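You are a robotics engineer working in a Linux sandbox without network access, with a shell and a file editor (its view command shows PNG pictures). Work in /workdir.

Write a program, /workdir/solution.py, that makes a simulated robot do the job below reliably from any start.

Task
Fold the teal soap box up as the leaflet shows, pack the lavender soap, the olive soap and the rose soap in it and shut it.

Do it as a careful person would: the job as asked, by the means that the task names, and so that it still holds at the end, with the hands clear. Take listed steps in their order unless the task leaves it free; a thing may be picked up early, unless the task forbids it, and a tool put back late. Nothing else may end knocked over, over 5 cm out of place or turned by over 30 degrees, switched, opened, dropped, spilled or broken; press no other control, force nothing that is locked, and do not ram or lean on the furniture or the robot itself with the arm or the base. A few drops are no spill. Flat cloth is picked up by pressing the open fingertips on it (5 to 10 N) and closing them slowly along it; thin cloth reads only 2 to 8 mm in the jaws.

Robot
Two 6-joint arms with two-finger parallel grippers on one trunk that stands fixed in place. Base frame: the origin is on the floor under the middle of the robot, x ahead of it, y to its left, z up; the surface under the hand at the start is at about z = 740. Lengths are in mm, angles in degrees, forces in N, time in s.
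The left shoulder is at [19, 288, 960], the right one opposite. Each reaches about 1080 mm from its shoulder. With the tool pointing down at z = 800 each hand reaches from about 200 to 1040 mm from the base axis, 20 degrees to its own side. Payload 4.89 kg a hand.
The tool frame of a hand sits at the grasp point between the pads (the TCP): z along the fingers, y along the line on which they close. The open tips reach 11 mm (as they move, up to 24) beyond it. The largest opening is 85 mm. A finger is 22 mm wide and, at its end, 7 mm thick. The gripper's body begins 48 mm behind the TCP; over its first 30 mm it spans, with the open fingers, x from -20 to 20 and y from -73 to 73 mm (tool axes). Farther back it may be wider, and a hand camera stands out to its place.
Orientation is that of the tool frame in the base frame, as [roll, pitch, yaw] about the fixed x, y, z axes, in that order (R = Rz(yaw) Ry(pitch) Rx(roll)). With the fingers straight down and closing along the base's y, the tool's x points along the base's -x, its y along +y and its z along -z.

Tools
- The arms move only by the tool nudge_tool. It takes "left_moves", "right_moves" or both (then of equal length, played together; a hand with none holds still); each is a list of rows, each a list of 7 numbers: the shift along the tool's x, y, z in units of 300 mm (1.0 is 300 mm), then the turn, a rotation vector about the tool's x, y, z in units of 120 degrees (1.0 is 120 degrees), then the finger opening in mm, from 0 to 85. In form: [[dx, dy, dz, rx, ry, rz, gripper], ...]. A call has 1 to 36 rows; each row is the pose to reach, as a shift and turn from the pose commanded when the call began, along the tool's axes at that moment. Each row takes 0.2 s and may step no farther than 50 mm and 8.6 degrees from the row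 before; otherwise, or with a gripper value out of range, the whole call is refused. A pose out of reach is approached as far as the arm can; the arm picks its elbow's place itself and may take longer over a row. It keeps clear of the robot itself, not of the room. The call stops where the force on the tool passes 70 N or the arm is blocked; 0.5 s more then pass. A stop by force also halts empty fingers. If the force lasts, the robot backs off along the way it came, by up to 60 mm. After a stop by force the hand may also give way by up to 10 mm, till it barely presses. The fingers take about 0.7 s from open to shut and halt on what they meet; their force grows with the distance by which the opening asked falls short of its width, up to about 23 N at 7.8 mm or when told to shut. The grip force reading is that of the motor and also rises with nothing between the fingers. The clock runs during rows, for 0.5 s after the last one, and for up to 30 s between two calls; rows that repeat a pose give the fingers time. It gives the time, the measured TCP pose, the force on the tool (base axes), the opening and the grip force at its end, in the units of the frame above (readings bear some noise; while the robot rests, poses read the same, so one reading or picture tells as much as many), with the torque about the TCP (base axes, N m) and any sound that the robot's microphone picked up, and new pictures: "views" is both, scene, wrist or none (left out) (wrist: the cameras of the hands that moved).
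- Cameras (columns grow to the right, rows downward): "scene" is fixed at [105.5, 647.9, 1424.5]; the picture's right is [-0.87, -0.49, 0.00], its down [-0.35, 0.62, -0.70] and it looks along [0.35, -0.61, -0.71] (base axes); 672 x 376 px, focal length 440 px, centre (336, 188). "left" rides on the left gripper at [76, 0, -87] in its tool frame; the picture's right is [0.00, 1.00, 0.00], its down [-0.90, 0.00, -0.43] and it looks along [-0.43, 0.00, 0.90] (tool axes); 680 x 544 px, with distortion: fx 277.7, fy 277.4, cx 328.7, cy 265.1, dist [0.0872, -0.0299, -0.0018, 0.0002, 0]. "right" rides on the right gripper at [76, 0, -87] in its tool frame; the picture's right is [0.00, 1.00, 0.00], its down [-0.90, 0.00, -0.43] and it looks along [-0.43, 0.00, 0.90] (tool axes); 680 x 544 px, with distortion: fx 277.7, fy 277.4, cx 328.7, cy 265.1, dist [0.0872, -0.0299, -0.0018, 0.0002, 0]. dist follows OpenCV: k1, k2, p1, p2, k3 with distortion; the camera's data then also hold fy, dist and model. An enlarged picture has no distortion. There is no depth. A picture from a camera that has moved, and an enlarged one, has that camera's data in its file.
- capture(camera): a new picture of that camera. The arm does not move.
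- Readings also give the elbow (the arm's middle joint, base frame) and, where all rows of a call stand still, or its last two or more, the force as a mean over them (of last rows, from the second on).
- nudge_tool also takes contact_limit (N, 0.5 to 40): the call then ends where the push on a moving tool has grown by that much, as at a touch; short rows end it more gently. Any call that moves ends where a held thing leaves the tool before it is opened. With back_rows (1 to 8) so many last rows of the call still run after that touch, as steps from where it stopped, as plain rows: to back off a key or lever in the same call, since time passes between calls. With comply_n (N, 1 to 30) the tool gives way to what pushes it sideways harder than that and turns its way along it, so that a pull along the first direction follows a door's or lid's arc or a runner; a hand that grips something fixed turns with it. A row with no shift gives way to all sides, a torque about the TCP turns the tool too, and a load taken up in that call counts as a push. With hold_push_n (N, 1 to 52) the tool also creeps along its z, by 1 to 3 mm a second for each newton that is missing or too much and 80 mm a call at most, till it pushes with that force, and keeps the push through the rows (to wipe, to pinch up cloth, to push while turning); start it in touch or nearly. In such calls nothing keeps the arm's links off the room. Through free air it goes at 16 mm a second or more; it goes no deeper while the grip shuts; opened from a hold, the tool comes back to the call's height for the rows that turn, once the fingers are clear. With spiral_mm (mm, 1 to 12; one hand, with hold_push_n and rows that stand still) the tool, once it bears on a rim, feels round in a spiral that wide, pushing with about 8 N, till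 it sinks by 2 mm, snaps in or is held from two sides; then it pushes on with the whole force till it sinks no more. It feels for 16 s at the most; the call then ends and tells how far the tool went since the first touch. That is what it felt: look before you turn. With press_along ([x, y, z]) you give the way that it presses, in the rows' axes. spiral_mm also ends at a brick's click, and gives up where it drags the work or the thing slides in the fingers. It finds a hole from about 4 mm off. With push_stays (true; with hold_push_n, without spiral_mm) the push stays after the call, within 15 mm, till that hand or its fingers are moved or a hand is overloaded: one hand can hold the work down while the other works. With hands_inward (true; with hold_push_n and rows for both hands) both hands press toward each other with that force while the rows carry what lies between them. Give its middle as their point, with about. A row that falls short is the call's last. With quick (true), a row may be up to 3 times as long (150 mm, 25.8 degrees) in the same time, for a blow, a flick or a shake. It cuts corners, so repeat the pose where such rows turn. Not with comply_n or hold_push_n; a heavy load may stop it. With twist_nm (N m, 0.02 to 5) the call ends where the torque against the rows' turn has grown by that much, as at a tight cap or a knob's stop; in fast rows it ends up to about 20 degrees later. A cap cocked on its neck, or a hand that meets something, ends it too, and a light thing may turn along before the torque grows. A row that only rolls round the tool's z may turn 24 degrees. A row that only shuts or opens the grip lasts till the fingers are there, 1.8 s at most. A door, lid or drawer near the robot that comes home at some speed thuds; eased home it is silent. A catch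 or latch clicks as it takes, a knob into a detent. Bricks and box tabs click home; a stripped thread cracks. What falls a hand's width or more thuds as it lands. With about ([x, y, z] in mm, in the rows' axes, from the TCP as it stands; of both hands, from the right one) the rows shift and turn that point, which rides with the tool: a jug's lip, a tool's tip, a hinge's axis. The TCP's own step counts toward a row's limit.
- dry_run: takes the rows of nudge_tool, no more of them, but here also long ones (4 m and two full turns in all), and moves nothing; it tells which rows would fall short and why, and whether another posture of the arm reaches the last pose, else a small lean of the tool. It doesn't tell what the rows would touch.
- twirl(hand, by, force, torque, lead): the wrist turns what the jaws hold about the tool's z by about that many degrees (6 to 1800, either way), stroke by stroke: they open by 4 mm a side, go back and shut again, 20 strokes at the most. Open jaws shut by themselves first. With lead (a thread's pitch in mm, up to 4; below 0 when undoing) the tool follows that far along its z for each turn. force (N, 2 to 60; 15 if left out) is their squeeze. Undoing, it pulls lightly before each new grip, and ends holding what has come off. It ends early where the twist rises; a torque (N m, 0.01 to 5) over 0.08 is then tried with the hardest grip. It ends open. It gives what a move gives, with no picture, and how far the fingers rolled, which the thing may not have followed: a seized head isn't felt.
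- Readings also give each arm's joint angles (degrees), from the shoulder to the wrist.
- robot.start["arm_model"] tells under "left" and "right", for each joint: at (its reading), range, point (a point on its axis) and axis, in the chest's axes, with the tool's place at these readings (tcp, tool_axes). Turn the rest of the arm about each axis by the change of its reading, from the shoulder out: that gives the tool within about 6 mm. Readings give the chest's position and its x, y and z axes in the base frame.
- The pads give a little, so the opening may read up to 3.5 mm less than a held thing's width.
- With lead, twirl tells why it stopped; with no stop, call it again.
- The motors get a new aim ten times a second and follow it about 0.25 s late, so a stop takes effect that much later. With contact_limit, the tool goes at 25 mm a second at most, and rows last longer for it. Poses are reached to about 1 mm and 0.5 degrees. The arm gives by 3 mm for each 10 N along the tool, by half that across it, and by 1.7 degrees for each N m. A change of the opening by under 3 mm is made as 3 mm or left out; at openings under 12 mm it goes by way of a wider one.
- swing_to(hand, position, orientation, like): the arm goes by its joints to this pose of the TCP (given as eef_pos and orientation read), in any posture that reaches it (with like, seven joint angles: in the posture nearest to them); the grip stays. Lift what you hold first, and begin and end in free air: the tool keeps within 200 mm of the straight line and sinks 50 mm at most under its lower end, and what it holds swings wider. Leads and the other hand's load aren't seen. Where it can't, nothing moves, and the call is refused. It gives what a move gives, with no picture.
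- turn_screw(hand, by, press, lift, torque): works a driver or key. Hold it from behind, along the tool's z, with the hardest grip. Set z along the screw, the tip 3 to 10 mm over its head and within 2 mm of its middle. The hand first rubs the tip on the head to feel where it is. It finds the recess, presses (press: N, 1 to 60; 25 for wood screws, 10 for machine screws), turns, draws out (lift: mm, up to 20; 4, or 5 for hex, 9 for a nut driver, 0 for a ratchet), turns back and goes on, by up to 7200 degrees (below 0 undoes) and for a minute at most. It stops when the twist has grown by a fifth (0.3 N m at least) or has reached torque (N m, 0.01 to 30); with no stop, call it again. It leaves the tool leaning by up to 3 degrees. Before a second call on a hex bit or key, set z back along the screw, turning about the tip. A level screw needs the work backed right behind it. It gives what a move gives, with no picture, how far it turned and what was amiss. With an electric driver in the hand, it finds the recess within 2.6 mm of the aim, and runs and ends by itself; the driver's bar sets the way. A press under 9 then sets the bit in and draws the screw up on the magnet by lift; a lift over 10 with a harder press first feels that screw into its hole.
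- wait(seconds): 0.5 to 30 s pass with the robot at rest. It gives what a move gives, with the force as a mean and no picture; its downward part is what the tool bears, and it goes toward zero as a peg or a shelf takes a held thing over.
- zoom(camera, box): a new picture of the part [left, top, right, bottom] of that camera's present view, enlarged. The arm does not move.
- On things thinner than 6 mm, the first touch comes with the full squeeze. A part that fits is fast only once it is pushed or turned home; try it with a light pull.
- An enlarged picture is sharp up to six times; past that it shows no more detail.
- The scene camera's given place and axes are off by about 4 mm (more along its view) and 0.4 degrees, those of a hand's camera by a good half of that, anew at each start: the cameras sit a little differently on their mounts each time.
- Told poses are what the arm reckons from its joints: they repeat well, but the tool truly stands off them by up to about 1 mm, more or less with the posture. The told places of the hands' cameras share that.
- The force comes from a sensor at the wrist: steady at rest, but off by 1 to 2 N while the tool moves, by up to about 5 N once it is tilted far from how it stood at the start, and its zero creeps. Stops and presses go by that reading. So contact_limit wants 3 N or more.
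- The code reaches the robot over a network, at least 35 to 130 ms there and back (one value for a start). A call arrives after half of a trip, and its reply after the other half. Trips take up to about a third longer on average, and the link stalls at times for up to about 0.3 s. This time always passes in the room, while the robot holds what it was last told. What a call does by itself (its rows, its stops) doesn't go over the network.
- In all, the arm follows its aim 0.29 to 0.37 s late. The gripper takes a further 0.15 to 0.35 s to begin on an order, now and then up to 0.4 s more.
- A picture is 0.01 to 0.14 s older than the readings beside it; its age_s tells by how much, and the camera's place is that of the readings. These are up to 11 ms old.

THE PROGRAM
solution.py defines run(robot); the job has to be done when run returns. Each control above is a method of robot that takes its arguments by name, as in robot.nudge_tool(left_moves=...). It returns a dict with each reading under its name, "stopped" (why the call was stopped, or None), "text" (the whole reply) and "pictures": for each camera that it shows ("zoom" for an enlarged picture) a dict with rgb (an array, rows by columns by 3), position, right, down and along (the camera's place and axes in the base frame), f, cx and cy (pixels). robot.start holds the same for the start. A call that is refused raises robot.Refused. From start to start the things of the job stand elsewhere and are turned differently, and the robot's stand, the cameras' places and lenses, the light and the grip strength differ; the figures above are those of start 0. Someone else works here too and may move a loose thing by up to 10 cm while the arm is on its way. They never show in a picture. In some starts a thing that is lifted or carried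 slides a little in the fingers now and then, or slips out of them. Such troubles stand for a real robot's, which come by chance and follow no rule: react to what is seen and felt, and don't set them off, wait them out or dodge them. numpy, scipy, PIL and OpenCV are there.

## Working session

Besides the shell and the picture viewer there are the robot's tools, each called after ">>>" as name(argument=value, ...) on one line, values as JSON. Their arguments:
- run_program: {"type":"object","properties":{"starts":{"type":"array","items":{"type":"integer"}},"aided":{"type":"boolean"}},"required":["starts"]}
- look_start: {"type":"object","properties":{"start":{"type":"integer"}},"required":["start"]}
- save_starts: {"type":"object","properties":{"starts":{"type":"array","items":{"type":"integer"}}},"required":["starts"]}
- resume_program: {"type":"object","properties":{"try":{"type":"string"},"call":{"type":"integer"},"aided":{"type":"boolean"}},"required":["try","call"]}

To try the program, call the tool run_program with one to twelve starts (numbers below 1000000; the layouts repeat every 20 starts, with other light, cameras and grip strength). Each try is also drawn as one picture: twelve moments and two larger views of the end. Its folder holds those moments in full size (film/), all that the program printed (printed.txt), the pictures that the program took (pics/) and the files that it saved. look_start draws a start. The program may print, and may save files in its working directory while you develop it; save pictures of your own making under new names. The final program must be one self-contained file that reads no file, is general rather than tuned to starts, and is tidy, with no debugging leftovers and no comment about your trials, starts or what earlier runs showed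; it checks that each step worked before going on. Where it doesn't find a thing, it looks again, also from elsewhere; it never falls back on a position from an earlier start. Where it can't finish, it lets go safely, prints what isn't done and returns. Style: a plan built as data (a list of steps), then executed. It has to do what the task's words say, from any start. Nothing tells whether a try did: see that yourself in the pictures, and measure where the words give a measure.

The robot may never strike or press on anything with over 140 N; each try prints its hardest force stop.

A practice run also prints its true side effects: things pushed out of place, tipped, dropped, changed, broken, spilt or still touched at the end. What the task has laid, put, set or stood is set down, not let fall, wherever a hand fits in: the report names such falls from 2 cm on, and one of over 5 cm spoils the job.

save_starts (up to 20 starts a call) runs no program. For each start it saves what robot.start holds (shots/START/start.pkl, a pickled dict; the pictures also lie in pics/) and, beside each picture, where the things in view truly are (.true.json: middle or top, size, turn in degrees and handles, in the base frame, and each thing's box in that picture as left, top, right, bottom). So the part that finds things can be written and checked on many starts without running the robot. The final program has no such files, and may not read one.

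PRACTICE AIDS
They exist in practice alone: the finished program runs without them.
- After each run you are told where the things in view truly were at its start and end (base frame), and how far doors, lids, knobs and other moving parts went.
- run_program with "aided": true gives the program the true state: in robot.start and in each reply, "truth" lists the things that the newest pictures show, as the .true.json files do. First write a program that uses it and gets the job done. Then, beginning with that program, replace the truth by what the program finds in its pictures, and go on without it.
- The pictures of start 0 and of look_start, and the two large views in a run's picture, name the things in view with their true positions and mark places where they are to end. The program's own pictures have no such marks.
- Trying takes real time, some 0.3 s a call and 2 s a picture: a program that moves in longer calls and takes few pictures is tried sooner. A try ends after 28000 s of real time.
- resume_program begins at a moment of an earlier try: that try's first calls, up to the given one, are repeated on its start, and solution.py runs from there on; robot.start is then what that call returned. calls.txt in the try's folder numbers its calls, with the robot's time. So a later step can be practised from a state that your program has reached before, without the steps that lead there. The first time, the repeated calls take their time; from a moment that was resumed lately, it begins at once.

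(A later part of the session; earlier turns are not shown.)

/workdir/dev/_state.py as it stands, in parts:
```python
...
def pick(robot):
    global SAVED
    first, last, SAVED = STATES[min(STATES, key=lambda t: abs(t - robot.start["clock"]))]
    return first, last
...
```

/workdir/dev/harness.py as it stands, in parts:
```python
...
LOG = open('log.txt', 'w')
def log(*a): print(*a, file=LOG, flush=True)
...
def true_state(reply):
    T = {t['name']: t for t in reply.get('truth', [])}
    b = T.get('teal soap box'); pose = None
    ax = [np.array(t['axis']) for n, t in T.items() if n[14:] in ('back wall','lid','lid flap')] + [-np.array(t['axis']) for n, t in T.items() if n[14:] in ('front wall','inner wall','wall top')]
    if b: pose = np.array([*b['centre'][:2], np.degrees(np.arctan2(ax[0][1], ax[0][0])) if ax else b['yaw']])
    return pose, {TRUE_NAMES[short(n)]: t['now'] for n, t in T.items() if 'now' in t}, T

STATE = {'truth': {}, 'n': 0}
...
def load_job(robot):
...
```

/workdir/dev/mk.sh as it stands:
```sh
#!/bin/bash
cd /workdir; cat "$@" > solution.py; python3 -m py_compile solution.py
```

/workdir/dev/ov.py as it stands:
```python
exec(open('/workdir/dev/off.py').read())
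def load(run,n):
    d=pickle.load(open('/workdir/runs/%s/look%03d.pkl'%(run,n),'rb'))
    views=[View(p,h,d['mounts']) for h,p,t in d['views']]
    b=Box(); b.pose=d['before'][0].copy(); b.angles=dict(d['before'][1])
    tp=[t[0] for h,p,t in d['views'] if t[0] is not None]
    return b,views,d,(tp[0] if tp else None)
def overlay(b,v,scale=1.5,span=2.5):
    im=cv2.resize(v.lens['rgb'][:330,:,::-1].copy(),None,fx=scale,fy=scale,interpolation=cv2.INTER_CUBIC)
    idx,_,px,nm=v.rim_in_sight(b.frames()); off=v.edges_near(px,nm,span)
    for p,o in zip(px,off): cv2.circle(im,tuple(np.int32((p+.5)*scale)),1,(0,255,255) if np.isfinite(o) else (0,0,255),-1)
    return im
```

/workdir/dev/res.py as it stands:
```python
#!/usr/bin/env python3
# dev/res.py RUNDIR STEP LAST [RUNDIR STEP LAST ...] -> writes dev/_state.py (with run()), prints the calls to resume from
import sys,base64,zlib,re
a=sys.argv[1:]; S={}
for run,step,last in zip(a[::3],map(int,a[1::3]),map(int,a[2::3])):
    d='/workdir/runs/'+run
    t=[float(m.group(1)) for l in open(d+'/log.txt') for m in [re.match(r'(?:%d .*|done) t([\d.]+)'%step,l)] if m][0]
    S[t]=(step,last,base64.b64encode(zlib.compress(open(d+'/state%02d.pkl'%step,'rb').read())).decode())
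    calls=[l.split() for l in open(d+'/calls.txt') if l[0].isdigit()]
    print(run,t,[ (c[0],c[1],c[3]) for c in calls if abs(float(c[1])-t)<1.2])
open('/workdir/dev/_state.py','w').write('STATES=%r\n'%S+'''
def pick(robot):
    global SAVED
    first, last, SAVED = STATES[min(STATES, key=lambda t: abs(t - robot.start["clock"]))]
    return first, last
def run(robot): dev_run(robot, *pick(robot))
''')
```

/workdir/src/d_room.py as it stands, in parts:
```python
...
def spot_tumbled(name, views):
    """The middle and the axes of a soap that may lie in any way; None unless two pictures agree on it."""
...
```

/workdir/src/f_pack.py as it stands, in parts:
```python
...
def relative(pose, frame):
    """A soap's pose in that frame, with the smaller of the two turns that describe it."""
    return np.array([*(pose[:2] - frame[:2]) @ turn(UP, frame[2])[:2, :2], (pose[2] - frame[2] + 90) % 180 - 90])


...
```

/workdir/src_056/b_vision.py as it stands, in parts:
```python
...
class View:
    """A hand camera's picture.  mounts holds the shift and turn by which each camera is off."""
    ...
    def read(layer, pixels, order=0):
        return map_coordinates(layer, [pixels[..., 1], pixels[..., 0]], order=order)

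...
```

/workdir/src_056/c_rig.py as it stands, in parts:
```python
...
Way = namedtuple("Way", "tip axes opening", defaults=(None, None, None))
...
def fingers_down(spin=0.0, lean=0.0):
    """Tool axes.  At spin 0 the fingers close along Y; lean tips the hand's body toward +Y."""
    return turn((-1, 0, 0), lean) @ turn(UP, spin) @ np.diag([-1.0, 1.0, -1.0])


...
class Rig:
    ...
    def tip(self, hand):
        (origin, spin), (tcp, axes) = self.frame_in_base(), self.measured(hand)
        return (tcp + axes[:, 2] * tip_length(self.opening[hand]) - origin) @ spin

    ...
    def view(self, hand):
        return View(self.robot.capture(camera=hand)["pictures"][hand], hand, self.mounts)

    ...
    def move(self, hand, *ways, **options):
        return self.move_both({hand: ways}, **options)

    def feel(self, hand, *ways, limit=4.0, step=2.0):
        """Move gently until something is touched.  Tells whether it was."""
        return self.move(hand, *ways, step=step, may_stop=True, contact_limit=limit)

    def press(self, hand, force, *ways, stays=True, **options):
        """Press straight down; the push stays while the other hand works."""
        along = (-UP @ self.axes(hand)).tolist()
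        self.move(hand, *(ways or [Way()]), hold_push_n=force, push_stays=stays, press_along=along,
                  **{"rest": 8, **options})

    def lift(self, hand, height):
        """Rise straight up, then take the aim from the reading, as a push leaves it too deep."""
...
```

```bash
cd /workdir && grep -v "^  L\|^end\|^done\|F\[" runs/058*/log.txt | tr -s ' ' | cut -c1-170
```

```text
16 pack t777.5
 TRUE ([524.0, 140.0, 752.0], 0) found
 tumbled [525.4 139.6 16.9] [ -0.1 -32. -58. ]
 grip [525.4 139.6 91.2] [ 0. 0. 15.3] 68.0 -0.98 [412. 56. 91.2] -31.97208176500877
 blocked [525.7 139.9 50. ]
 TRUE ([524.0, 140.0, 752.0], 0) found
 tumbled [523.6 140.6 17.1] [-17.8 0.1 72.2]
 grip [523.6 140.6 86.2] [ 0. 0. 17.4] 44.0 -0.94 [412. 56. 86.2] -15.000000000000004
 blocked [523.8 140.6 49.3]
 TRUE ([524.0, 140.0, 752.0], 0) found
 tumbled [526. 139.5 16.8] [ 0.1 31.4 58.6]
 grip [526. 139.5 91.2] [ 0. 0. 15.3] 68.0 -0.98 [412. 56. 91.2] -31.418111005686033
 blocked [525.5 140.1 48.7]
 TRUE ([524.0, 140.0, 752.0], 0) found
 tumbled [525.9 139.6 17. ] [-0. 32.3 57.7]
 grip [525.9 139.6 91.3] [ 0. 0. 13.5] 68.0 -1.00 [412. 56. 91.3] -32.308478676421124
 blocked [525.8 140.7 47.4]
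 TRUE ([524.0, 140.0, 752.0], 0) found
 tumbled [526. 139.9 16.6] [ -0.1 -30.4 -59.6]
 grip [526. 139.9 91.1] [ 0. 0. 13.1] 68.0 -1.00 [412. 56. 91.1] -30.385261619112082
 blocked [526.2 140.6 47.4]
 TRUE ([524.0, 140.0, 752.0], 0) found
 tumbled [525.4 139.4 16.5] [-0. 29.9 60.1]
 grip [525.4 139.4 88.8] [ 0. 0. 16.8] 68.0 -0.94 [412. 56. 88.8] -29.876992973636877
 blocked [525. 139.2 50.7]
 TRUE ([524.0, 140.0, 752.0], 0) found
 tumbled [525.8 139.8 16.8] [ 0. 31.7 58.3]
 grip [525.8 139.8 88.9] [ 0. 0. 11.2] 68.0 -0.98 [412. 56. 88.9] -31.692511074900377
 blocked [525.6 139.8 49. ]
 TRUE ([524.0, 140.0, 752.0], 0) found
 tumbled [525.9 139.9 16.4] [-0.1 29.2 60.8]
 grip [525.9 139.9 90.9] [ 0. 0. 14.8] 68.0 -0.98 [412. 56. 90.9] -29.235809121358194
 blocked [526.6 139.7 48.7]
TROUBLE the lavender soap does not get to its place
 TRUE ([524.0, 140.0, 752.0], 0) found
 tumbled [524.2 141.3 18.9] [-21.6 0.2 68.4]
 grip [524.2 141.3 86.2] [ 0. 0. 17.3] 44.0 -0.98 [412. 56. 86.2] -21.59971486168295
 blocked [524.1 141.3 47.2]
 TRUE ([525.0, 140.0, 752.0], 0) found
 tumbled [525.4 140.5 9.4] [-0.1 3.3 86.7]
 soap [-28.3 10.3 0.6]
 grip [526.7 139.9 88.9] [ 0. 0. 10.7] 44.0 -0.98 [412. 56. 88.9] 0.0
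 blocked [527.6 140. 41.7]
 TRUE ([522.0, 140.0, 752.0], 0) found
 tumbled [523.7 140.5 17.2] [ -0.1 -33.4 -56.6]
 grip [523.7 140.5 91.1] [0. 0. 9.7] 68.0 -1.00 [412. 56. 91.1] -33.38370282913932
 blocked [522.9 140.7 47. ]
 TRUE ([522.0, 141.0, 752.0], 0) found
 tumbled [521.6 141.1 17.6] [-18.8 0.2 71.2]
 grip [521.6 141.1 85.9] [ 0. 0. 16.] 44.0 -0.98 [412. 56. 85.9] -18.797720731159295
 blocked [522. 141.1 47.5]
 TRUE ([522.0, 141.0, 752.0], 0) found
 tumbled [523.3 140. 16.6] [ 0. 30.3 59.7]
 grip [523.3 140. 89.2] [ 0. 0. 15.] 68.0 -0.98 [412. 56. 89.2] -30.32821791884
 blocked [522.9 139.5 48.9]
 TRUE ([522.0, 141.0, 752.0], 0) found
 tumbled [523.3 140. 16.9] [ 0. 31.6 58.4]
 grip [523.3 140. 89. ] [ 0. 0. 11.3] 68.0 -0.98 [412. 56. 89.] -31.615205607438533
 blocked [523.9 139.8 49. ]
 TRUE ([522.0, 141.0, 752.0], 0) found
 tumbled [521.6 140.9 17.1] [-17.7 0.2 72.3]
 grip [521.6 140.9 86.1] [ 0. 0. 11.6] 44.0 -0.98 [412. 56. 86.1] -17.740392109391582
 blocked [521.9 141.1 47.4]
 TRUE ([522.0, 141.0, 752.0], 0) found
 tumbled [523.5 140.3 16.9] [-0.1 31.8 58.2]
 grip [523.5 140.3 88.7] [ 0. 0. 17.1] 68.0 -0.94 [412. 56. 88.7] -31.789092791846553
 blocked [523.1 141. 50.3]
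TROUBLE the lavender soap does not get to its place
 TRUE ([522.0, 141.0, 752.0], 0) found
 tumbled [523.9 140.1 16.9] [-0.1 31.6 58.4]
 grip [523.9 140.1 91. ] [ 0. 0. 13.4] 68.0 -1.00 [412. 56. 91.] -31.6246936159436
 blocked [523.7 141. 47.5]
 TRUE ([522.0, 141.0, 752.0], 0) found
 tumbled [523.6 140.3 16.7] [-0.1 31.1 58.9]
 grip [523.6 140.3 88.9] [ 0. 0. 11.1] 68.0 -0.98 [412. 56. 88.9] -31.104661429796295
 blocked [523.5 140.9 49.6]
 TRUE ([522.0, 141.0, 752.0], 0) found
 tumbled [523.6 140.5 17.3] [-0. 34. 56.]
 grip [523.6 140.5 88.7] [ 0. 0. 17.6] 68.0 -0.94 [412. 56. 88.7] -34.02858025510699
 blocked [523.8 140.7 51.1]
 TRUE ([522.0, 141.0, 752.0], 0) found
 tumbled [523.8 140.4 16.7] [-0.1 31. 59. ]
 grip [523.8 140.4 88.8] [ 0. 0. 11.1] 68.0 -0.98 [412. 56. 88.8] -30.95338282041353
 blocked [523.6 141.3 49.2]
 TRUE ([522.0, 141.0, 752.0], 0) found
 tumbled [522.4 141.5 17.5] [-18.6 0.4 71.4]
 grip [522.4 141.5 86.2] [ 0. 0. 15.9] 44.0 -0.98 [412. 56. 86.2] -18.601290052128178
 blocked [522.5 141.5 47. ]
 TRUE ([522.0, 141.0, 752.0], 0) found
 tumbled [523.7 140.5 16.9] [ 0. 32. 58.]
 grip [523.7 140.5 88.9] [ 0. 0. 11.4] 68.0 -0.98 [412. 56. 88.9] -32.048745612912185
 blocked [523.8 140.4 48.9]
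 TRUE ([522.0, 141.0, 752.0], 0) found
 tumbled [523.9 140.8 16.9] [-0.1 32. 58. ]
 grip [523.9 140.8 89. ] [ 0. 0. 15.3] 68.0 -0.98 [412. 56. 89.] -32.03399028478219
 blocked [524.5 141.1 49.7]
 TRUE ([522.0, 141.0, 752.0], 0) found
 tumbled [523.9 140.6 16.6] [-0.2 30.7 59.3]
 grip [523.9 140.6 90.8] [ 0. 0. 15.] 68.0 -0.98 [412. 56. 90.8] -30.658835677854807
 blocked [523.9 141.1 49.7]
TROUBLE the lavender soap does not get to its place
 TRUE ([522.0, 141.0, 752.0], 0) found
 tumbled [524.3 140.9 17. ] [-0.2 32.3 57.7]
 grip [524.3 140.9 91.5] [0. 0. 9.5] 68.0 -1.00 [412. 56. 91.5] -32.26353123122035
 blocked [524.3 141.2 47.6]
 TRUE ([523.0, 141.0, 752.0], 0) found
 tumbled [524.2 140.8 16.7] [-0. 30.9 59.1]
 grip [524.2 140.8 90.9] [ 0. 0. 13.2] 68.0 -1.00 [412. 56. 90.9] -30.947249426430492
 blocked [524.1 141.9 47.5]
 TRUE ([523.0, 141.0, 752.0], 0) found
 tumbled [524. 140.9 16.7] [-0. 30.8 59.2]
 grip [524. 140.9 89.2] [ 0. 0. 15.1] 68.0 -0.98 [412. 56. 89.2] -30.843755968454428
 blocked [523.1 140.3 49.5]
 TRUE ([523.0, 141.0, 752.0], 0) found
 tumbled [523.8 140.8 16.4] [-0.1 29.2 60.8]
 grip [523.8 140.8 89.1] [ 0. 0. 14.8] 68.0 -0.98 [412. 56. 89.1] -29.194006195285905
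 blocked [524.2 141. 49.1]
 TRUE ([523.0, 141.0, 752.0], 0) found
 tumbled [522.2 142. 17.2] [-18.1 0.1 71.9]
 grip [522.2 142. 86.1] [ 0. 0. 15.6] 44.0 -0.98 [412. 56. 86.1] -18.113780005572696
 blocked [522.6 142. 47.2]
 TRUE ([523.0, 141.0, 752.0], 0) found
 tumbled [523.9 141. 17. ] [-0.1 32.7 57.3]
 grip [523.9 141. 89. ] [ 0. 0. 11.5] 68.0 -0.98 [412. 56. 89.] -32.73985892278573
 blocked [523.5 141.2 48.5]
 TRUE ([523.0, 141.0, 752.0], 0) found
 tumbled [524.1 141. 17.1] [-0.1 32.7 57.3]
 grip [524.1 141. 89. ] [ 0. 0. 11.5] 68.0 -0.98 [412. 56. 89.] -32.67233643050221
 blocked [523.5 142.3 49.2]
 TRUE ([523.0, 142.0, 752.0], 0) found
 tumbled [524. 141.4 17. ] [-0.2 32.6 57.4]
 grip [524. 141.4 88.8] [ 0. 0. 11.5] 68.0 -0.98 [412. 56. 88.8] -32.57489152646963
 blocked [524.9 141.1 49.1]
TROUBLE the lavender soap does not get to its place
17 pack t1510.2
 TRUE ([500.0, 52.0, 749.0], 180) found
 tumbled [499.2 50. 9.2] [ 0.3 1.8 88.1]
 soap [-120.7 89.5 87.9]
 grip [499.1 49.7 175.8] [0. 0. 2.] 68.0 -1.00 [593.2 166.9 87.8] 0.0
 held 68.4 [-0.7 1.3 -2.1]
 carried 68.4 [-0.4 1.5 -1.4] [592.8 167.3 70.5] None
 down 2.218140961961126
 soap [-1.1 -2.3 0.1]
18 pack t1589.5
 TRUE ([662.0, 140.0, 783.0], 90) found
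 tumbled [661.7 138.4 44.7] [-48.7 -41.3 0.4]
 grip [ 661.7 138.4 -132.1] [ 0. 0. 46.7] 44.0 -0.87 [ 664. -4. -132.1] 65.0
 blocked [661.3 138.5 54.7]
 TRUE ([656.0, 143.0, 782.0], 90) found
 tumbled [655.7 141. 43.3] [41.6 48.4 0.9]
 grip [655.7 141. -36.1] [ 0. 0. 45.3] 68.0 -0.87 [652. -4. -36.1] 65.0
 held 60.5 [-2.2 1.3 5.3]
 down 49.900192457626304
 TRUE ([662.0, 142.0, 765.0], 90) found
 tumbled [661.4 140.5 26.9] [ 0.9 86.3 3.6]
 grip [661.4 140.5 126.5] [ 0. 0. 21.3] 68.0 -0.98 [664. -4. 126.5] 45.0
 blocked [661.6 140. 47. ]
 TRUE ([662.0, 140.0, 765.0], 90) found
 tumbled [661.6 139. 26.2] [ 0.4 -86.9 -3.1]
 grip [661.6 139. 126. ] [ 0. 0. 20.7] 68.0 -0.98 [664. -4. 126.] 45.0
 blocked [662. 139.8 46.3]
 TRUE ([662.0, 139.0, 765.0], 90) found
 tumbled [661.8 138.1 26.5] [ 1.4 -85.5 -4.3]
 grip [661.8 138.1 125.7] [ 0. 0. 20.9] 68.0 -0.98 [664. -4. 125.7] 45.0
 blocked [661.7 138.4 46.2]
 TRUE ([662.0, 138.0, 765.0], 90) found
 tumbled [661.7 136.8 27.1] [ 0.9 85.7 4.2]
 grip [661.7 136.8 125.3] [ 0. 0. 21.5] 68.0 -0.98 [664. -4. 125.3] 45.0
 blocked [662.2 137. 46.1]
 TRUE ([662.0, 137.0, 765.0], 90) found
 tumbled [661.9 135.5 26.6] [ 0.6 87.4 2.6]
 grip [661.9 135.5 124.5] [ 0. 0. 21.] 68.0 -0.98 [664. -4. 124.5] 45.0
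 blocked [661.6 135.5 46.4]
 TRUE ([662.0, 136.0, 765.0], 90) found
 tumbled [662. 134.5 26.3] [ 0.3 87.4 2.6]
 grip [662. 134.5 124.1] [ 0. 0. 26.5] 68.0 -0.94 [652. -4. 124.1] 55.0
 blocked [661.8 134.6 43.9]
TROUBLE the rose soap does not get to its place
 TRUE ([662.0, 134.0, 765.0], 90) found
 tumbled [661.9 132.8 26.7] [ 0.6 -86.6 -3.3]
 grip [661.9 132.8 123.6] [ 0. 0. 26.9] 68.0 -0.94 [628. -4. 123.6] 55.0
 blocked [661.7 133.8 43.9]
 TRUE ([662.0, 133.0, 765.0], 90) found
 tumbled [661.9 131.7 26.5] [ 0.1 87.6 2.4]
 grip [661.9 131.7 123.1] [ 0. 0. 26.8] 68.0 -0.94 [616. -4. 123.1] 55.0
 blocked [661.8 131.4 47.4]
 TRUE ([662.0, 132.0, 765.0], 90) found
 tumbled [661.8 130.5 26.6] [ 0.3 87. 3. ]
 grip [661.8 130.5 122.7] [ 0. 0. 26.9] 68.0 -0.94 [604. -4. 122.7] 55.0
 blocked [661.6 130.7 43.7]
 TRUE ([662.0, 130.0, 765.0], 90) found
 tumbled [662.1 129. 26.6] [ 0.5 -86.6 -3.3]
 grip [662.1 129. 122.1] [ 0. 0. 26.9] 68.0 -0.94 [664. -16. 122.1] 55.0
 blocked [662.4 128.8 44. ]
 TRUE ([662.0, 129.0, 765.0], 90) found
 tumbled [662. 128. 26.8] [ 0.5 -86.8 -3.2]
 grip [662. 128. 121.9] [ 0. 0. 27.1] 68.0 -0.94 [664. -16. 121.9] 55.0
 blocked [662.3 127.9 43.6]
 TRUE ([662.0, 128.0, 765.0], 90) found
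 tumbled [661.9 126.6 26.6] [ 0.4 -86.4 -3.5]
 grip [661.9 126.6 121.6] [ 0. 0. 26.9] 68.0 -0.94 [664. -16. 121.6] 55.0
 blocked [662.7 126.4 44. ]
 TRUE ([662.0, 127.0, 765.0], 90) found
 tumbled [661.9 125.7 26.9] [ 0.4 86.6 3.4]
 grip [661.9 125.7 121.2] [ 0. 0. 27.2] 68.0 -0.94 [664. -16. 121.2] 55.0
 blocked [661.7 126.7 43.8]
 TRUE ([662.0, 127.0, 765.0], 90) found
 tumbled [661.8 125.3 26.4] [ 0.5 -86.4 -3.5]
 grip [661.8 125.3 121.3] [ 0. 0. 26.6] 68.0 -0.94 [652. -16. 121.3] 55.0
 blocked [661.8 124.9 44.2]
TROUBLE the rose soap does not get to its place
 TRUE ([662.0, 126.0, 765.0], 90) found
 tumbled [661.7 124.5 26.9] [ 1.8 -86.2 -3.3]
 grip [661.7 124.5 119.4] [ 0. 0. 21.3] 68.0 -0.98 [652. -16. 119.4] 45.0
 blocked [662.3 124.9 44.1]
 TRUE ([662.0, 125.0, 765.0], 90) found
 tumbled [661.7 123.9 27.3] [ 0.8 -86.6 -3.3]
 grip [661.7 123.9 119.2] [ 0. 0. 27.6] 68.0 -0.94 [640. -16. 119.2] 55.0
 blocked [661.9 124.3 44. ]
 TRUE ([662.0, 124.0, 765.0], 90) found
 tumbled [661.9 123.1 26.4] [ 0.9 -86.5 -3.4]
 grip [661.9 123.1 118.8] [ 0. 0. 26.7] 68.0 -0.94 [640. -16. 118.8] 55.0
 blocked [661.8 122.9 43.8]
 TRUE ([662.0, 123.0, 765.0], 90) found
 tumbled [661.9 122.2 26.2] [ 2.1 -85.9 -3.5]
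 grip [661.9 122.2 118.8] [ 0. 0. 26.5] 68.0 -0.94 [628. -16. 118.8] 55.0
 blocked [661.9 122.1 43.8]
 TRUE ([662.0, 123.0, 765.0], 90) found
 tumbled [661.6 121.1 26.7] [ 0.8 86.6 3.3]
 grip [661.6 121.1 118.4] [ 0. 0. 26.9] 68.0 -0.94 [628. -16. 118.4] 55.0
 blocked [661.2 121.2 43.8]
 TRUE ([662.0, 122.0, 765.0], 90) found
 tumbled [661.7 120. 26.8] [ 0.6 86.3 3.7]
 grip [661.7 120. 118.1] [ 0. 0. 27.1] 68.0 -0.94 [616. -16. 118.1] 55.0
 blocked [661.7 120.1 44.1]
 TRUE ([662.0, 120.0, 765.0], 90) found
 tumbled [661.6 119.1 27. ] [ 1.9 -85.5 -4.1]
 grip [661.6 119.1 117.7] [ 0. 0. 27.3] 68.0 -0.94 [616. -16. 117.7] 55.0
 blocked [661.4 119.1 43.7]
 TRUE ([662.0, 119.0, 765.0], 90) found
 tumbled [661.6 117.8 26.6] [ 1.7 -86. -3.6]
 grip [661.6 117.8 117.4] [ 0. 0. 26.9] 68.0 -0.94 [604. -16. 117.4] 55.0
 blocked [662.5 117.5 43.9]
TROUBLE the rose soap does not get to its place
 TRUE ([662.0, 118.0, 765.0], 90) found
 tumbled [661.5 116.8 26.9] [ 1. 86.3 3.6]
 grip [661.5 116.8 116.9] [ 0. 0. 27.1] 68.0 -0.94 [604. -16. 116.9] 55.0
 blocked [661.1 117.8 43.5]
 TRUE ([662.0, 117.0, 765.0], 90) found
 tumbled [661.4 116.3 26.9] [ 1.3 -85.8 -4. ]
 grip [661.4 116.3 116.9] [ 0. 0. 27.1] 68.0 -0.94 [604. -16. 116.9] 55.0
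 blocked [661.9 115.9 43.8]
 TRUE ([662.0, 117.0, 765.0], 90) found
 tumbled [661.5 115.5 26.8] [ 1.8 -85.5 -4.1]
 grip [661.5 115.5 116.7] [ 0. 0. 27.1] 68.0 -0.94 [652. -28. 116.7] 55.0
 blocked [661.6 115.5 44. ]
 TRUE ([662.0, 116.0, 765.0], 90) found
 tumbled [661.5 115.2 26.8] [ 1.5 85.5 4.2]
 grip [661.5 115.2 116.6] [ 0. 0. 27.1] 68.0 -0.94 [652. -28. 116.6] 55.0
 blocked [661.5 114.9 43.9]
 TRUE ([662.0, 116.0, 765.0], 90) found
 tumbled [661.2 114.5 26.6] [ 1.9 86.1 3.4]
 grip [661.2 114.5 116.1] [ 0. 0. 21.] 68.0 -0.98 [652. -28. 116.1] 45.0
 blocked [661.6 114.5 44.5]
 TRUE ([662.0, 115.0, 765.0], 90) found
 tumbled [661.3 114. 26.9] [ 1.2 86.1 3.7]
 grip [661.3 114. 116.2] [ 0. 0. 27.1] 68.0 -0.94 [640. -28. 116.2] 55.0
 blocked [661.3 114.7 43.6]
 TRUE ([662.0, 115.0, 765.0], 90) found
 tumbled [661.3 114. 26.7] [ 1.1 86.4 3.5]
 grip [661.3 114. 116. ] [ 0. 0. 27.] 68.0 -0.94 [640. -28. 116.] 55.0
 blocked [661.6 114.8 43.8]
 TRUE ([662.0, 115.0, 765.0], 90) found
 tumbled [661.4 113.8 26.6] [ 1.2 86. 3.8]
 grip [661.4 113.8 116. ] [ 0. 0. 26.9] 68.0 -0.94 [652. -28. 116.] 55.0
 blocked [661.4 114.4 43.8]
TROUBLE the rose soap does not get to its place
19 check_soaps t2283.9
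 TRUE ([524.0, 137.0, 752.0], 0) found
 tumbled [525.8 135.5 17.5] [ 0. 34.3 55.7]
 grip [525.8 135.5 79.1] [ 0. 0. 11.9] 68.0 -0.98 [412. 176. 79.1] -34.28889051060921
 blocked [525.3 134.9 48.9]
 TRUE ([524.0, 137.0, 752.0], 0) found
 tumbled [526. 135.5 17.6] [ 0.1 35.1 54.9]
 grip [526. 135.5 79.1] [ 0. 0. 12.] 68.0 -0.98 [412. 176. 79.1] -35.11706978186508
 blocked [525.7 136. 49.2]
 TRUE ([525.0, 137.0, 752.0], 0) found
 tumbled [526.2 135.9 17.7] [ 0.1 35.5 54.5]
 grip [526.2 135.9 79. ] [ 0. 0. 12.1] 68.0 -0.98 [412. 176. 79.] -35.50552884025345
 blocked [526.9 135.9 49. ]
 TRUE ([525.0, 137.0, 752.0], 0) found
 tumbled [526.2 135.9 17.4] [-0. 33.8 56.2]
 grip [526.2 135.9 79. ] [ 0. 0. 15.8] 68.0 -0.98 [412. 176. 79.] -33.81888761835455
 blocked [525.8 136.1 48.8]
 TRUE ([525.0, 137.0, 752.0], 0) found
 tumbled [525.7 135.9 17.1] [ 0.1 32.3 57.7]
 grip [525.7 135.9 77.9] [ 0. 0. 17.3] 68.0 -0.94 [412. 176. 77.9] -32.26994377900496
 blocked [525.7 136.1 50.9]
 TRUE ([525.0, 137.0, 752.0], 0) found
 tumbled [526.3 135.8 17.6] [ -0. -34.9 -55.1]
 grip [526.3 135.8 78.9] [ 0. 0. 12.] 68.0 -0.98 [412. 176. 78.9] -34.91830017850836
 blocked [527.3 136.3 48.9]
 TRUE ([525.0, 137.0, 752.0], 0) found
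 tumbled [526.4 135.9 17.6] [ 0.1 35. 55. ]
 grip [526.4 135.9 79.3] [ 0. 0. 16.] 68.0 -0.98 [412. 176. 79.3] -35.00454376646519
 blocked [526.6 136.1 48.9]
 TRUE ([525.0, 137.0, 752.0], 0) found
 tumbled [526.1 136. 17.5] [-0. 34.6 55.4]
 grip [526.1 136. 79.3] [ 0. 0. 15.9] 68.0 -0.98 [412. 176. 79.3] -34.62605817922288
 blocked [526.1 135.8 49. ]
TROUBLE the lavender soap does not get to its place
 TRUE ([525.0, 137.0, 752.0], 0) found
 tumbled [526.4 135.9 17.7] [-0.1 35.8 54.2]
 grip [526.4 135.9 78.9] [ 0. 0. 12.1] 68.0 -0.98 [412. 176. 78.9] -35.83701030057399
 blocked [526.6 136.6 48.8]
 TRUE ([525.0, 137.0, 752.0], 0) found
 tumbled [526.1 135.8 17.4] [-0.1 34. 56. ]
 grip [526.1 135.8 79.2] [ 0. 0. 15.9] 68.0 -0.98 [412. 176. 79.2] -34.03223108053566
 blocked [526. 135.8 49. ]
 TRUE ([525.0, 137.0, 752.0], 0) found
 tumbled [526.2 135.9 17.7] [ 0. 35.9 54.1]
 grip [526.2 135.9 79.2] [ 0. 0. 12.1] 68.0 -0.98 [412. 176. 79.2] -35.94506822396079
 blocked [525.8 135.7 49.2]
 TRUE ([525.0, 137.0, 752.0], 0) found
 tumbled [526.3 136. 17.4] [-0. 34.2 55.8]
 grip [526.3 136. 79. ] [ 0. 0. 15.8] 68.0 -0.98 [412. 176. 79.] -34.20477800466617
 blocked [526.8 136.4 48.6]
 TRUE ([525.0, 137.0, 752.0], 0) found
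 tumbled [525.7 136.1 17.1] [-0.1 32.2 57.8]
 grip [525.7 136.1 78. ] [ 0. 0. 17.3] 68.0 -0.94 [412. 176. 78.] -32.232007009728754
 blocked [525.6 136.1 50.7]
 TRUE ([525.0, 137.0, 752.0], 0) found
 tumbled [525.7 136.1 17. ] [ 0. 32.2 57.8]
 grip [525.7 136.1 78.3] [ 0. 0. 17.3] 68.0 -0.94 [412. 176. 78.3] -32.249013096248746
 blocked [526.5 136.5 50.5]
 TRUE ([525.0, 137.0, 752.0], 0) found
 tumbled [525.9 135.7 17.3] [-0.1 33.6 56.4]
 grip [525.9 135.7 78.6] [ 0. 0. 17.6] 68.0 -0.94 [412. 176. 78.6] -33.565904054508515
 blocked [525.9 136.6 50.6]
 TRUE ([525.0, 137.0, 752.0], 0) found
 tumbled [526.2 136.1 17.5] [ 0. 34.9 55.1]
 grip [526.2 136.1 79.1] [ 0. 0. 11.9] 68.0 -0.98 [412. 176. 79.1] -34.85417208800179
 blocked [526.1 136.3 48.9]
TROUBLE the lavender soap does not get to its place
 TRUE ([525.0, 137.0, 752.0], 0) found
 tumbled [526.3 136. 17.4] [-0. 34.1 55.9]
 grip [526.3 136. 79.1] [ 0. 0. 15.8] 68.0 -0.98 [412. 176. 79.1] -34.05093438413398
 blocked [526.4 136. 48.8]
 TRUE ([525.0, 137.0, 752.0], 0) found
 tumbled [526.5 136.1 17.7] [ 0.1 35.4 54.6]
 grip [526.5 136.1 79.6] [ 0. 0. 16.1] 68.0 -0.98 [412. 176. 79.6] -35.388906539597855
 blocked [526.1 136.2 49. ]
 TRUE ([525.0, 137.0, 752.0], 0) found
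 tumbled [526.5 136.2 17.6] [ 0.1 -35.1 -54.9]
 grip [526.5 136.2 79.1] [ 0. 0. 16.] 68.0 -0.98 [412. 176. 79.1] -35.05744830980614
 blocked [526.6 136. 49.1]
 TRUE ([525.0, 137.0, 752.0], 0) found
 tumbled [526.3 136. 17.5] [-0. 34.7 55.3]
 grip [526.3 136. 79.4] [ 0. 0. 15.9] 68.0 -0.98 [412. 176. 79.4] -34.71318309025621
 blocked [527. 136.2 48.9]
 TRUE ([525.0, 137.0, 752.0], 0) found
 tumbled [526.3 136.2 17.5] [ 0. 34.9 55.1]
 grip [526.3 136.2 79. ] [ 0. 0. 11.9] 68.0 -0.98 [412. 176. 79.] -34.8687623948334
 blocked [526.5 137.2 49.2]
 TRUE ([525.0, 137.0, 752.0], 0) found
 tumbled [526.2 136.2 17.3] [ 0. 33.9 56.1]
 grip [526.2 136.2 79. ] [ 0. 0. 15.7] 68.0 -0.98 [412. 176. 79.] -33.94441208491618
 blocked [525.9 135.8 48.8]
 TRUE ([525.0, 137.0, 752.0], 0) found
 tumbled [526.1 136. 17.1] [ 0.1 32.8 57.2]
 grip [526.1 136. 78.2] [ 0. 0. 17.4] 68.0 -0.94 [412. 176. 78.2] -32.771545067013705
 blocked [526.4 136. 50.9]
 TRUE ([525.0, 137.0, 752.0], 0) found
 tumbled [526.2 136.2 17.6] [ 0.1 -34.7 -55.3]
 grip [526.2 136.2 79.4] [ 0. 0. 16.] 68.0 -0.98 [412. 176. 79.4] -34.6618300276084
 blocked [525.8 136.5 48.9]
TROUBLE the lavender soap does not get to its place
 TRUE ([525.0, 137.0, 752.0], 0) found
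 tumbled [526.2 135.9 17.6] [-0. 35.2 54.8]
 grip [526.2 135.9 79. ] [ 0. 0. 12.] 68.0 -0.98 [412. 176. 79.] -35.16699205480978
 blocked [526.5 136.1 48.8]
 TRUE ([525.0, 137.0, 752.0], 0) found
 tumbled [526.1 136.2 17.2] [ 0.2 -33.1 -56.9]
 grip [526.1 136.2 78.7] [ 0. 0. 11.6] 68.0 -0.98 [412. 176. 78.7] -33.12021841174784
 blocked [526.2 136. 49. ]
 TRUE ([525.0, 137.0, 752.0], 0) found
 tumbled [526.3 136.2 17.5] [-0.1 34.4 55.6]
 grip [526.3 136.2 79.2] [ 0. 0. 15.9] 68.0 -0.98 [412. 176. 79.2] -34.42646476141347
 blocked [527.5 136.6 49. ]
 TRUE ([525.0, 137.0, 752.0], 0) found
 tumbled [526.2 136.2 17.4] [ -0.1 -34.5 -55.5]
 grip [526.2 136.2 78.5] [ 0. 0. 11.9] 68.0 -0.98 [412. 176. 78.5] -34.53871305590165
 blocked [526.4 136.6 49. ]
 TRUE ([525.0, 137.0, 752.0], 0) found
 tumbled [526.4 136.2 17.5] [ 0. 34.3 55.7]
 grip [526.4 136.2 79.5] [ 0. 0. 15.9] 68.0 -0.98 [412. 176. 79.5] -34.32427339343519
 blocked [526.5 136.2 48.7]
 TRUE ([525.0, 137.0, 752.0], 0) found
 tumbled [526.3 136.1 17.5] [-0. 34.2 55.8]
 grip [526.3 136.1 78.9] [ 0. 0. 15.9] 68.0 -0.98 [412. 176. 78.9] -34.15708581959476
 blocked [525.9 136.1 49. ]
 TRUE ([525.0, 137.0, 752.0], 0) found
 tumbled [526.8 136.1 17.9] [ 0.1 36.2 53.8]
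 grip [526.8 136.1 79.8] [ 0. 0. 16.3] 68.0 -0.98 [412. 176. 79.8] -36.192853185574464
 blocked [527. 136.1 49.1]
 TRUE ([525.0, 137.0, 752.0], 0) found
 tumbled [526.1 136. 17.7] [ 0. 35.4 54.6]
 grip [526.1 136. 79.1] [ 0. 0. 12.1] 68.0 -0.98 [412. 176. 79.1] -35.35038788069259
 blocked [526.1 136. 49. ]
TROUBLE the lavender soap does not get to its place
```

```bash
cd /workdir
cat > /tmp/o.py <<'E'
exec(open('/workdir/dev/ov.py').read())
fs=sorted(glob.glob('/workdir/runs/058*/tum*.pkl')); L=sorted(int(f[-7:-4]) for f in glob.glob('/workdir/runs/058*/look???.pkl'))
for f in fs[:3]+fs[32:37]:
    name,V,m,t=pickle.load(open(f,'rb')); n=int(f[-7:-4]); V=[View(l,h,m) for h,l in V]
    b,W,d,tp=load('058_start101',max(k for k in L if k<n))
    r=spot_tumbled(name,V+W); print(name,t[0]['centre'],t[0]['tilt'],r and (r[0].round(),np.degrees(np.arcsin(r[1][2])).round()))
E
python3 /tmp/o.py; python3 dev/res.py 058_start101 16 20; cat > dev/drag1.py <<'E'
def run(robot):
    pick(robot); job = load_job(robot); rig = job.rig
    def where():
        rig.move("right", Way((0, -20, 140), fingers_down(), 82), rest=2); rig.view("right"); p, a, T = true_state(STATE["last"]); t = T["lavender soap"]
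        s = relative(np.array([*t["centre"][:2], t["yaw"]]), p); log("box", p, "soap", s, t["tilt"]); job.box.pose = rig.frame = p; return s
    rig.frame = job.box.pose; s = where()
    for force, axes, d in ((4, fingers_down(), (10, 15)), (10, fingers_down(), (10, 15)), (6, fingers_down(0, -20), (0, 15))):
        rig.move("right", Way((*s[:2], 120), axes, 0), Way((*s[:2], 70)))
        rig.feel("right", Way((*s[:2], 15)), limit=4, step=4); z = rig.tip("right")[2]
        rig.press("right", force, stays=False)
        rig.press("right", force, Way((*(s[:2] + d), z)), stays=False, step=2, rest=1, may_stop=True); log("drag", force, z, rig.force("right"), rig.tip("right"))
        rig.lift("right", 100); s = where()
E
dev/mk.sh src/*.py dev/harness.py dev/_state.py dev/drag1.py
```

```text
lavender [524.0, 140.0, 752.0] 0 (array([524., 140.,  15.]), array([-2., -2., 87.]))
lavender [524.0, 140.0, 752.0] 0 (array([524., 140.,  15.]), array([-3.,  4., 85.]))
lavender [524.0, 140.0, 752.0] 0 (array([524., 139.,  15.]), array([-0., -2., 88.]))
olive [500.0, 52.0, 749.0] 180 (array([499.,  51.,  13.]), array([-0., 15., 75.]))
rose [662.0, 140.0, 783.0] 90 (array([662., 139.,  44.]), array([-49., -41.,   1.]))
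rose [656.0, 143.0, 782.0] 90 (array([656., 141.,  43.]), array([43., 47.,  2.]))
rose [662.0, 142.0, 765.0] 90 (array([661., 140.,  28.]), array([-0., 86.,  4.]))
rose [662.0, 140.0, 765.0] 90 (array([662., 139.,  27.]), array([ -0., -87.,  -3.]))
058_start101 777.5 [('296', '777.5', 'nudge_tool')]
```

>>> resume_program(try="058_start101", call=296, aided=true)

```text
start 101: the program ran to its end; ended at 825 s after 23 calls; force stops 0; side effects: wr gift lavender was dropped, not set down; lavender soap was let fall 6 cm into its place; picture: runs/059_start101/film.png
truly, at the start (base frame, mm): teal soap box middle [602.0, 140.0, 741.0], turned -2.0 degrees; lavender soap middle [445.0, -235.0, 749.0], turned -113.0 degrees; teal soap box inside top [602.0, 141.0, 743.0], turned -2.0 degrees; olive soap middle [505.0, -77.0, 749.0], turned 75.0 degrees; rose soap middle [629.0, -114.0, 749.0], turned 95.0 degrees; teal soap box lid middle [609.0, 323.0, 741.0], turned to -0.0 degrees (shut 90.0, open 0.0); teal soap box back wall middle [605.0, 234.0, 741.0], turned to -0.0 degrees (shut 90.0, open 0.0); teal soap box left lid wing middle [495.0, 330.0, 741.0], turned to 0.0 degrees (shut 90.0, open 0.0); teal soap box lid flap middle [612.0, 407.0, 741.0], turned to 0.0 degrees (shut 90.0, open 0.0); teal soap box left back ear middle [481.0, 238.0, 741.0], turned to 0.0 degrees (shut 90.0, open 0.0); teal soap box right lid wing middle [723.0, 321.0, 741.0], turned to 0.0 degrees (shut 90.0, open 0.0); teal soap box right back ear middle [729.0, 229.0, 741.0], turned to 0.0 degrees (shut 90.0, open 0.0); teal soap box left side middle [478.0, 144.0, 741.0], turned to 0.0 degrees (shut 90.0, open 0.0); teal soap box right side middle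 [726.0, 135.0, 741.0], turned to 0.0 degrees (shut 90.0, open 0.0); teal soap box front wall middle [599.0, 45.0, 741.0], turned to -0.0 degrees (shut 90.0, open 0.0); teal soap box inner wall middle [597.0, -6.0, 741.0], turned to 0.0 degrees (shut 90.0, open 0.0)
truly, at the end (base frame, mm): teal soap box middle [595.0, 164.0, 741.0], turned -2.0 degrees; lavender soap middle [546.0, 182.0, 752.0], turned -92.0 degrees; teal soap box inside top [595.0, 166.0, 743.0], turned -2.0 degrees; olive soap middle [505.0, -77.0, 749.0], turned 75.0 degrees; rose soap middle [629.0, -114.0, 749.0], turned 95.0 degrees; teal soap box wall top middle [593.0, 95.0, 787.0], turned to 88.5 degrees (shut 90.0, open 0.0); teal soap box inner wall middle [593.0, 99.0, 765.0], turned to 90.6 degrees (shut 90.0, open 0.0); teal soap box front wall middle [593.0, 92.0, 764.0], turned to 89.3 degrees (shut 90.0, open 0.0); teal soap box left front ear middle [520.0, 97.0, 764.0], turned to 89.6 degrees (shut 90.0, open 0.0); teal soap box lid flap middle [600.0, 365.0, 880.0], turned to 51.5 degrees (shut 90.0, open 0.0); teal soap box right side middle [696.0, 161.0, 764.0], turned to 89.7 degrees (shut 90.0, open 0.0); teal soap box left side middle [493.0, 167.0, 764.0], turned to 89.9 degrees (shut 90.0, open 0.0); teal soap box right back ear middle [673.0, 230.0, 764.0], turned to 90.0 degrees (shut 90.0, open 0.0); teal soap box left back ear middle [521.0, 234.0, 764.0], turned to 91.3 degrees (shut 90.0, open 0.0); teal soap box back wall middle [597.0, 252.0, 757.0], turned to 42.2 degrees (shut 90.0, open 0.0); teal soap box lid middle [599.0, 318.0, 817.0], turned to 0.3 degrees (shut 90.0, open 0.0)
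truly, parts that move: teal soap box lid turns from 90 (shut) to 0 (open) degrees: -0 at the start, -0 to 0.4 on the way, 0.3 at the end; teal soap box back wall turns from 90 (shut) to 0 (open) degrees: -0 at the start, -0 to 42.3 on the way, 42.2 at the end; teal soap box left lid wing turns from 90 (shut) to 0 (open) degrees: 0 at the start, 0 to 91.8 on the way, 91.8 at the end; teal soap box lid flap turns from 90 (shut) to 0 (open) degrees: 0 at the start, 0 to 51.5 on the way, 51.5 at the end; teal soap box left back ear turns from 90 (shut) to 0 (open) degrees: 0 at the start, 0 to 91.4 on the way, 91.3 at the end; teal soap box right lid wing turns from 90 (shut) to 0 (open) degrees: 0 at the start, 0 to 93.3 on the way, 93.3 at the end; teal soap box right back ear turns from 90 (shut) to 0 (open) degrees: 0 at the start, 0 to 90 on the way, 90 at the end; teal soap box left side turns from 90 (shut) to 0 (open) degrees: 0 at the start, 0 to 89.9 on the way, 89.9 at the end
```

```bash
cd /workdir && head -20 runs/059*/log.txt | tr -s ' ' | cut -c1-170
```

```text
box [595. 164. -1.7] soap [-70.2 -26.1 89.7] 0
drag 4 21.26556291775489 [-0.4 -1.1 4.1] [-59.6 -11.6 21.1]
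box [595. 164. -1.7] soap [-59.7 -11.8 89.7] 0
drag 10 21.365599525178823 [-2.4 -3.3 9.6] [-50.1 2.4 21.3]
box [595. 164. -1.7] soap [-50.1 2.5 89.7] 0
drag 6 22.729260775064404 [-1.2 -1.8 4.9] [-49.2 16.5 22.5]
box [595. 164. -1.7] soap [-49.5 16.5 89.7] 0
```

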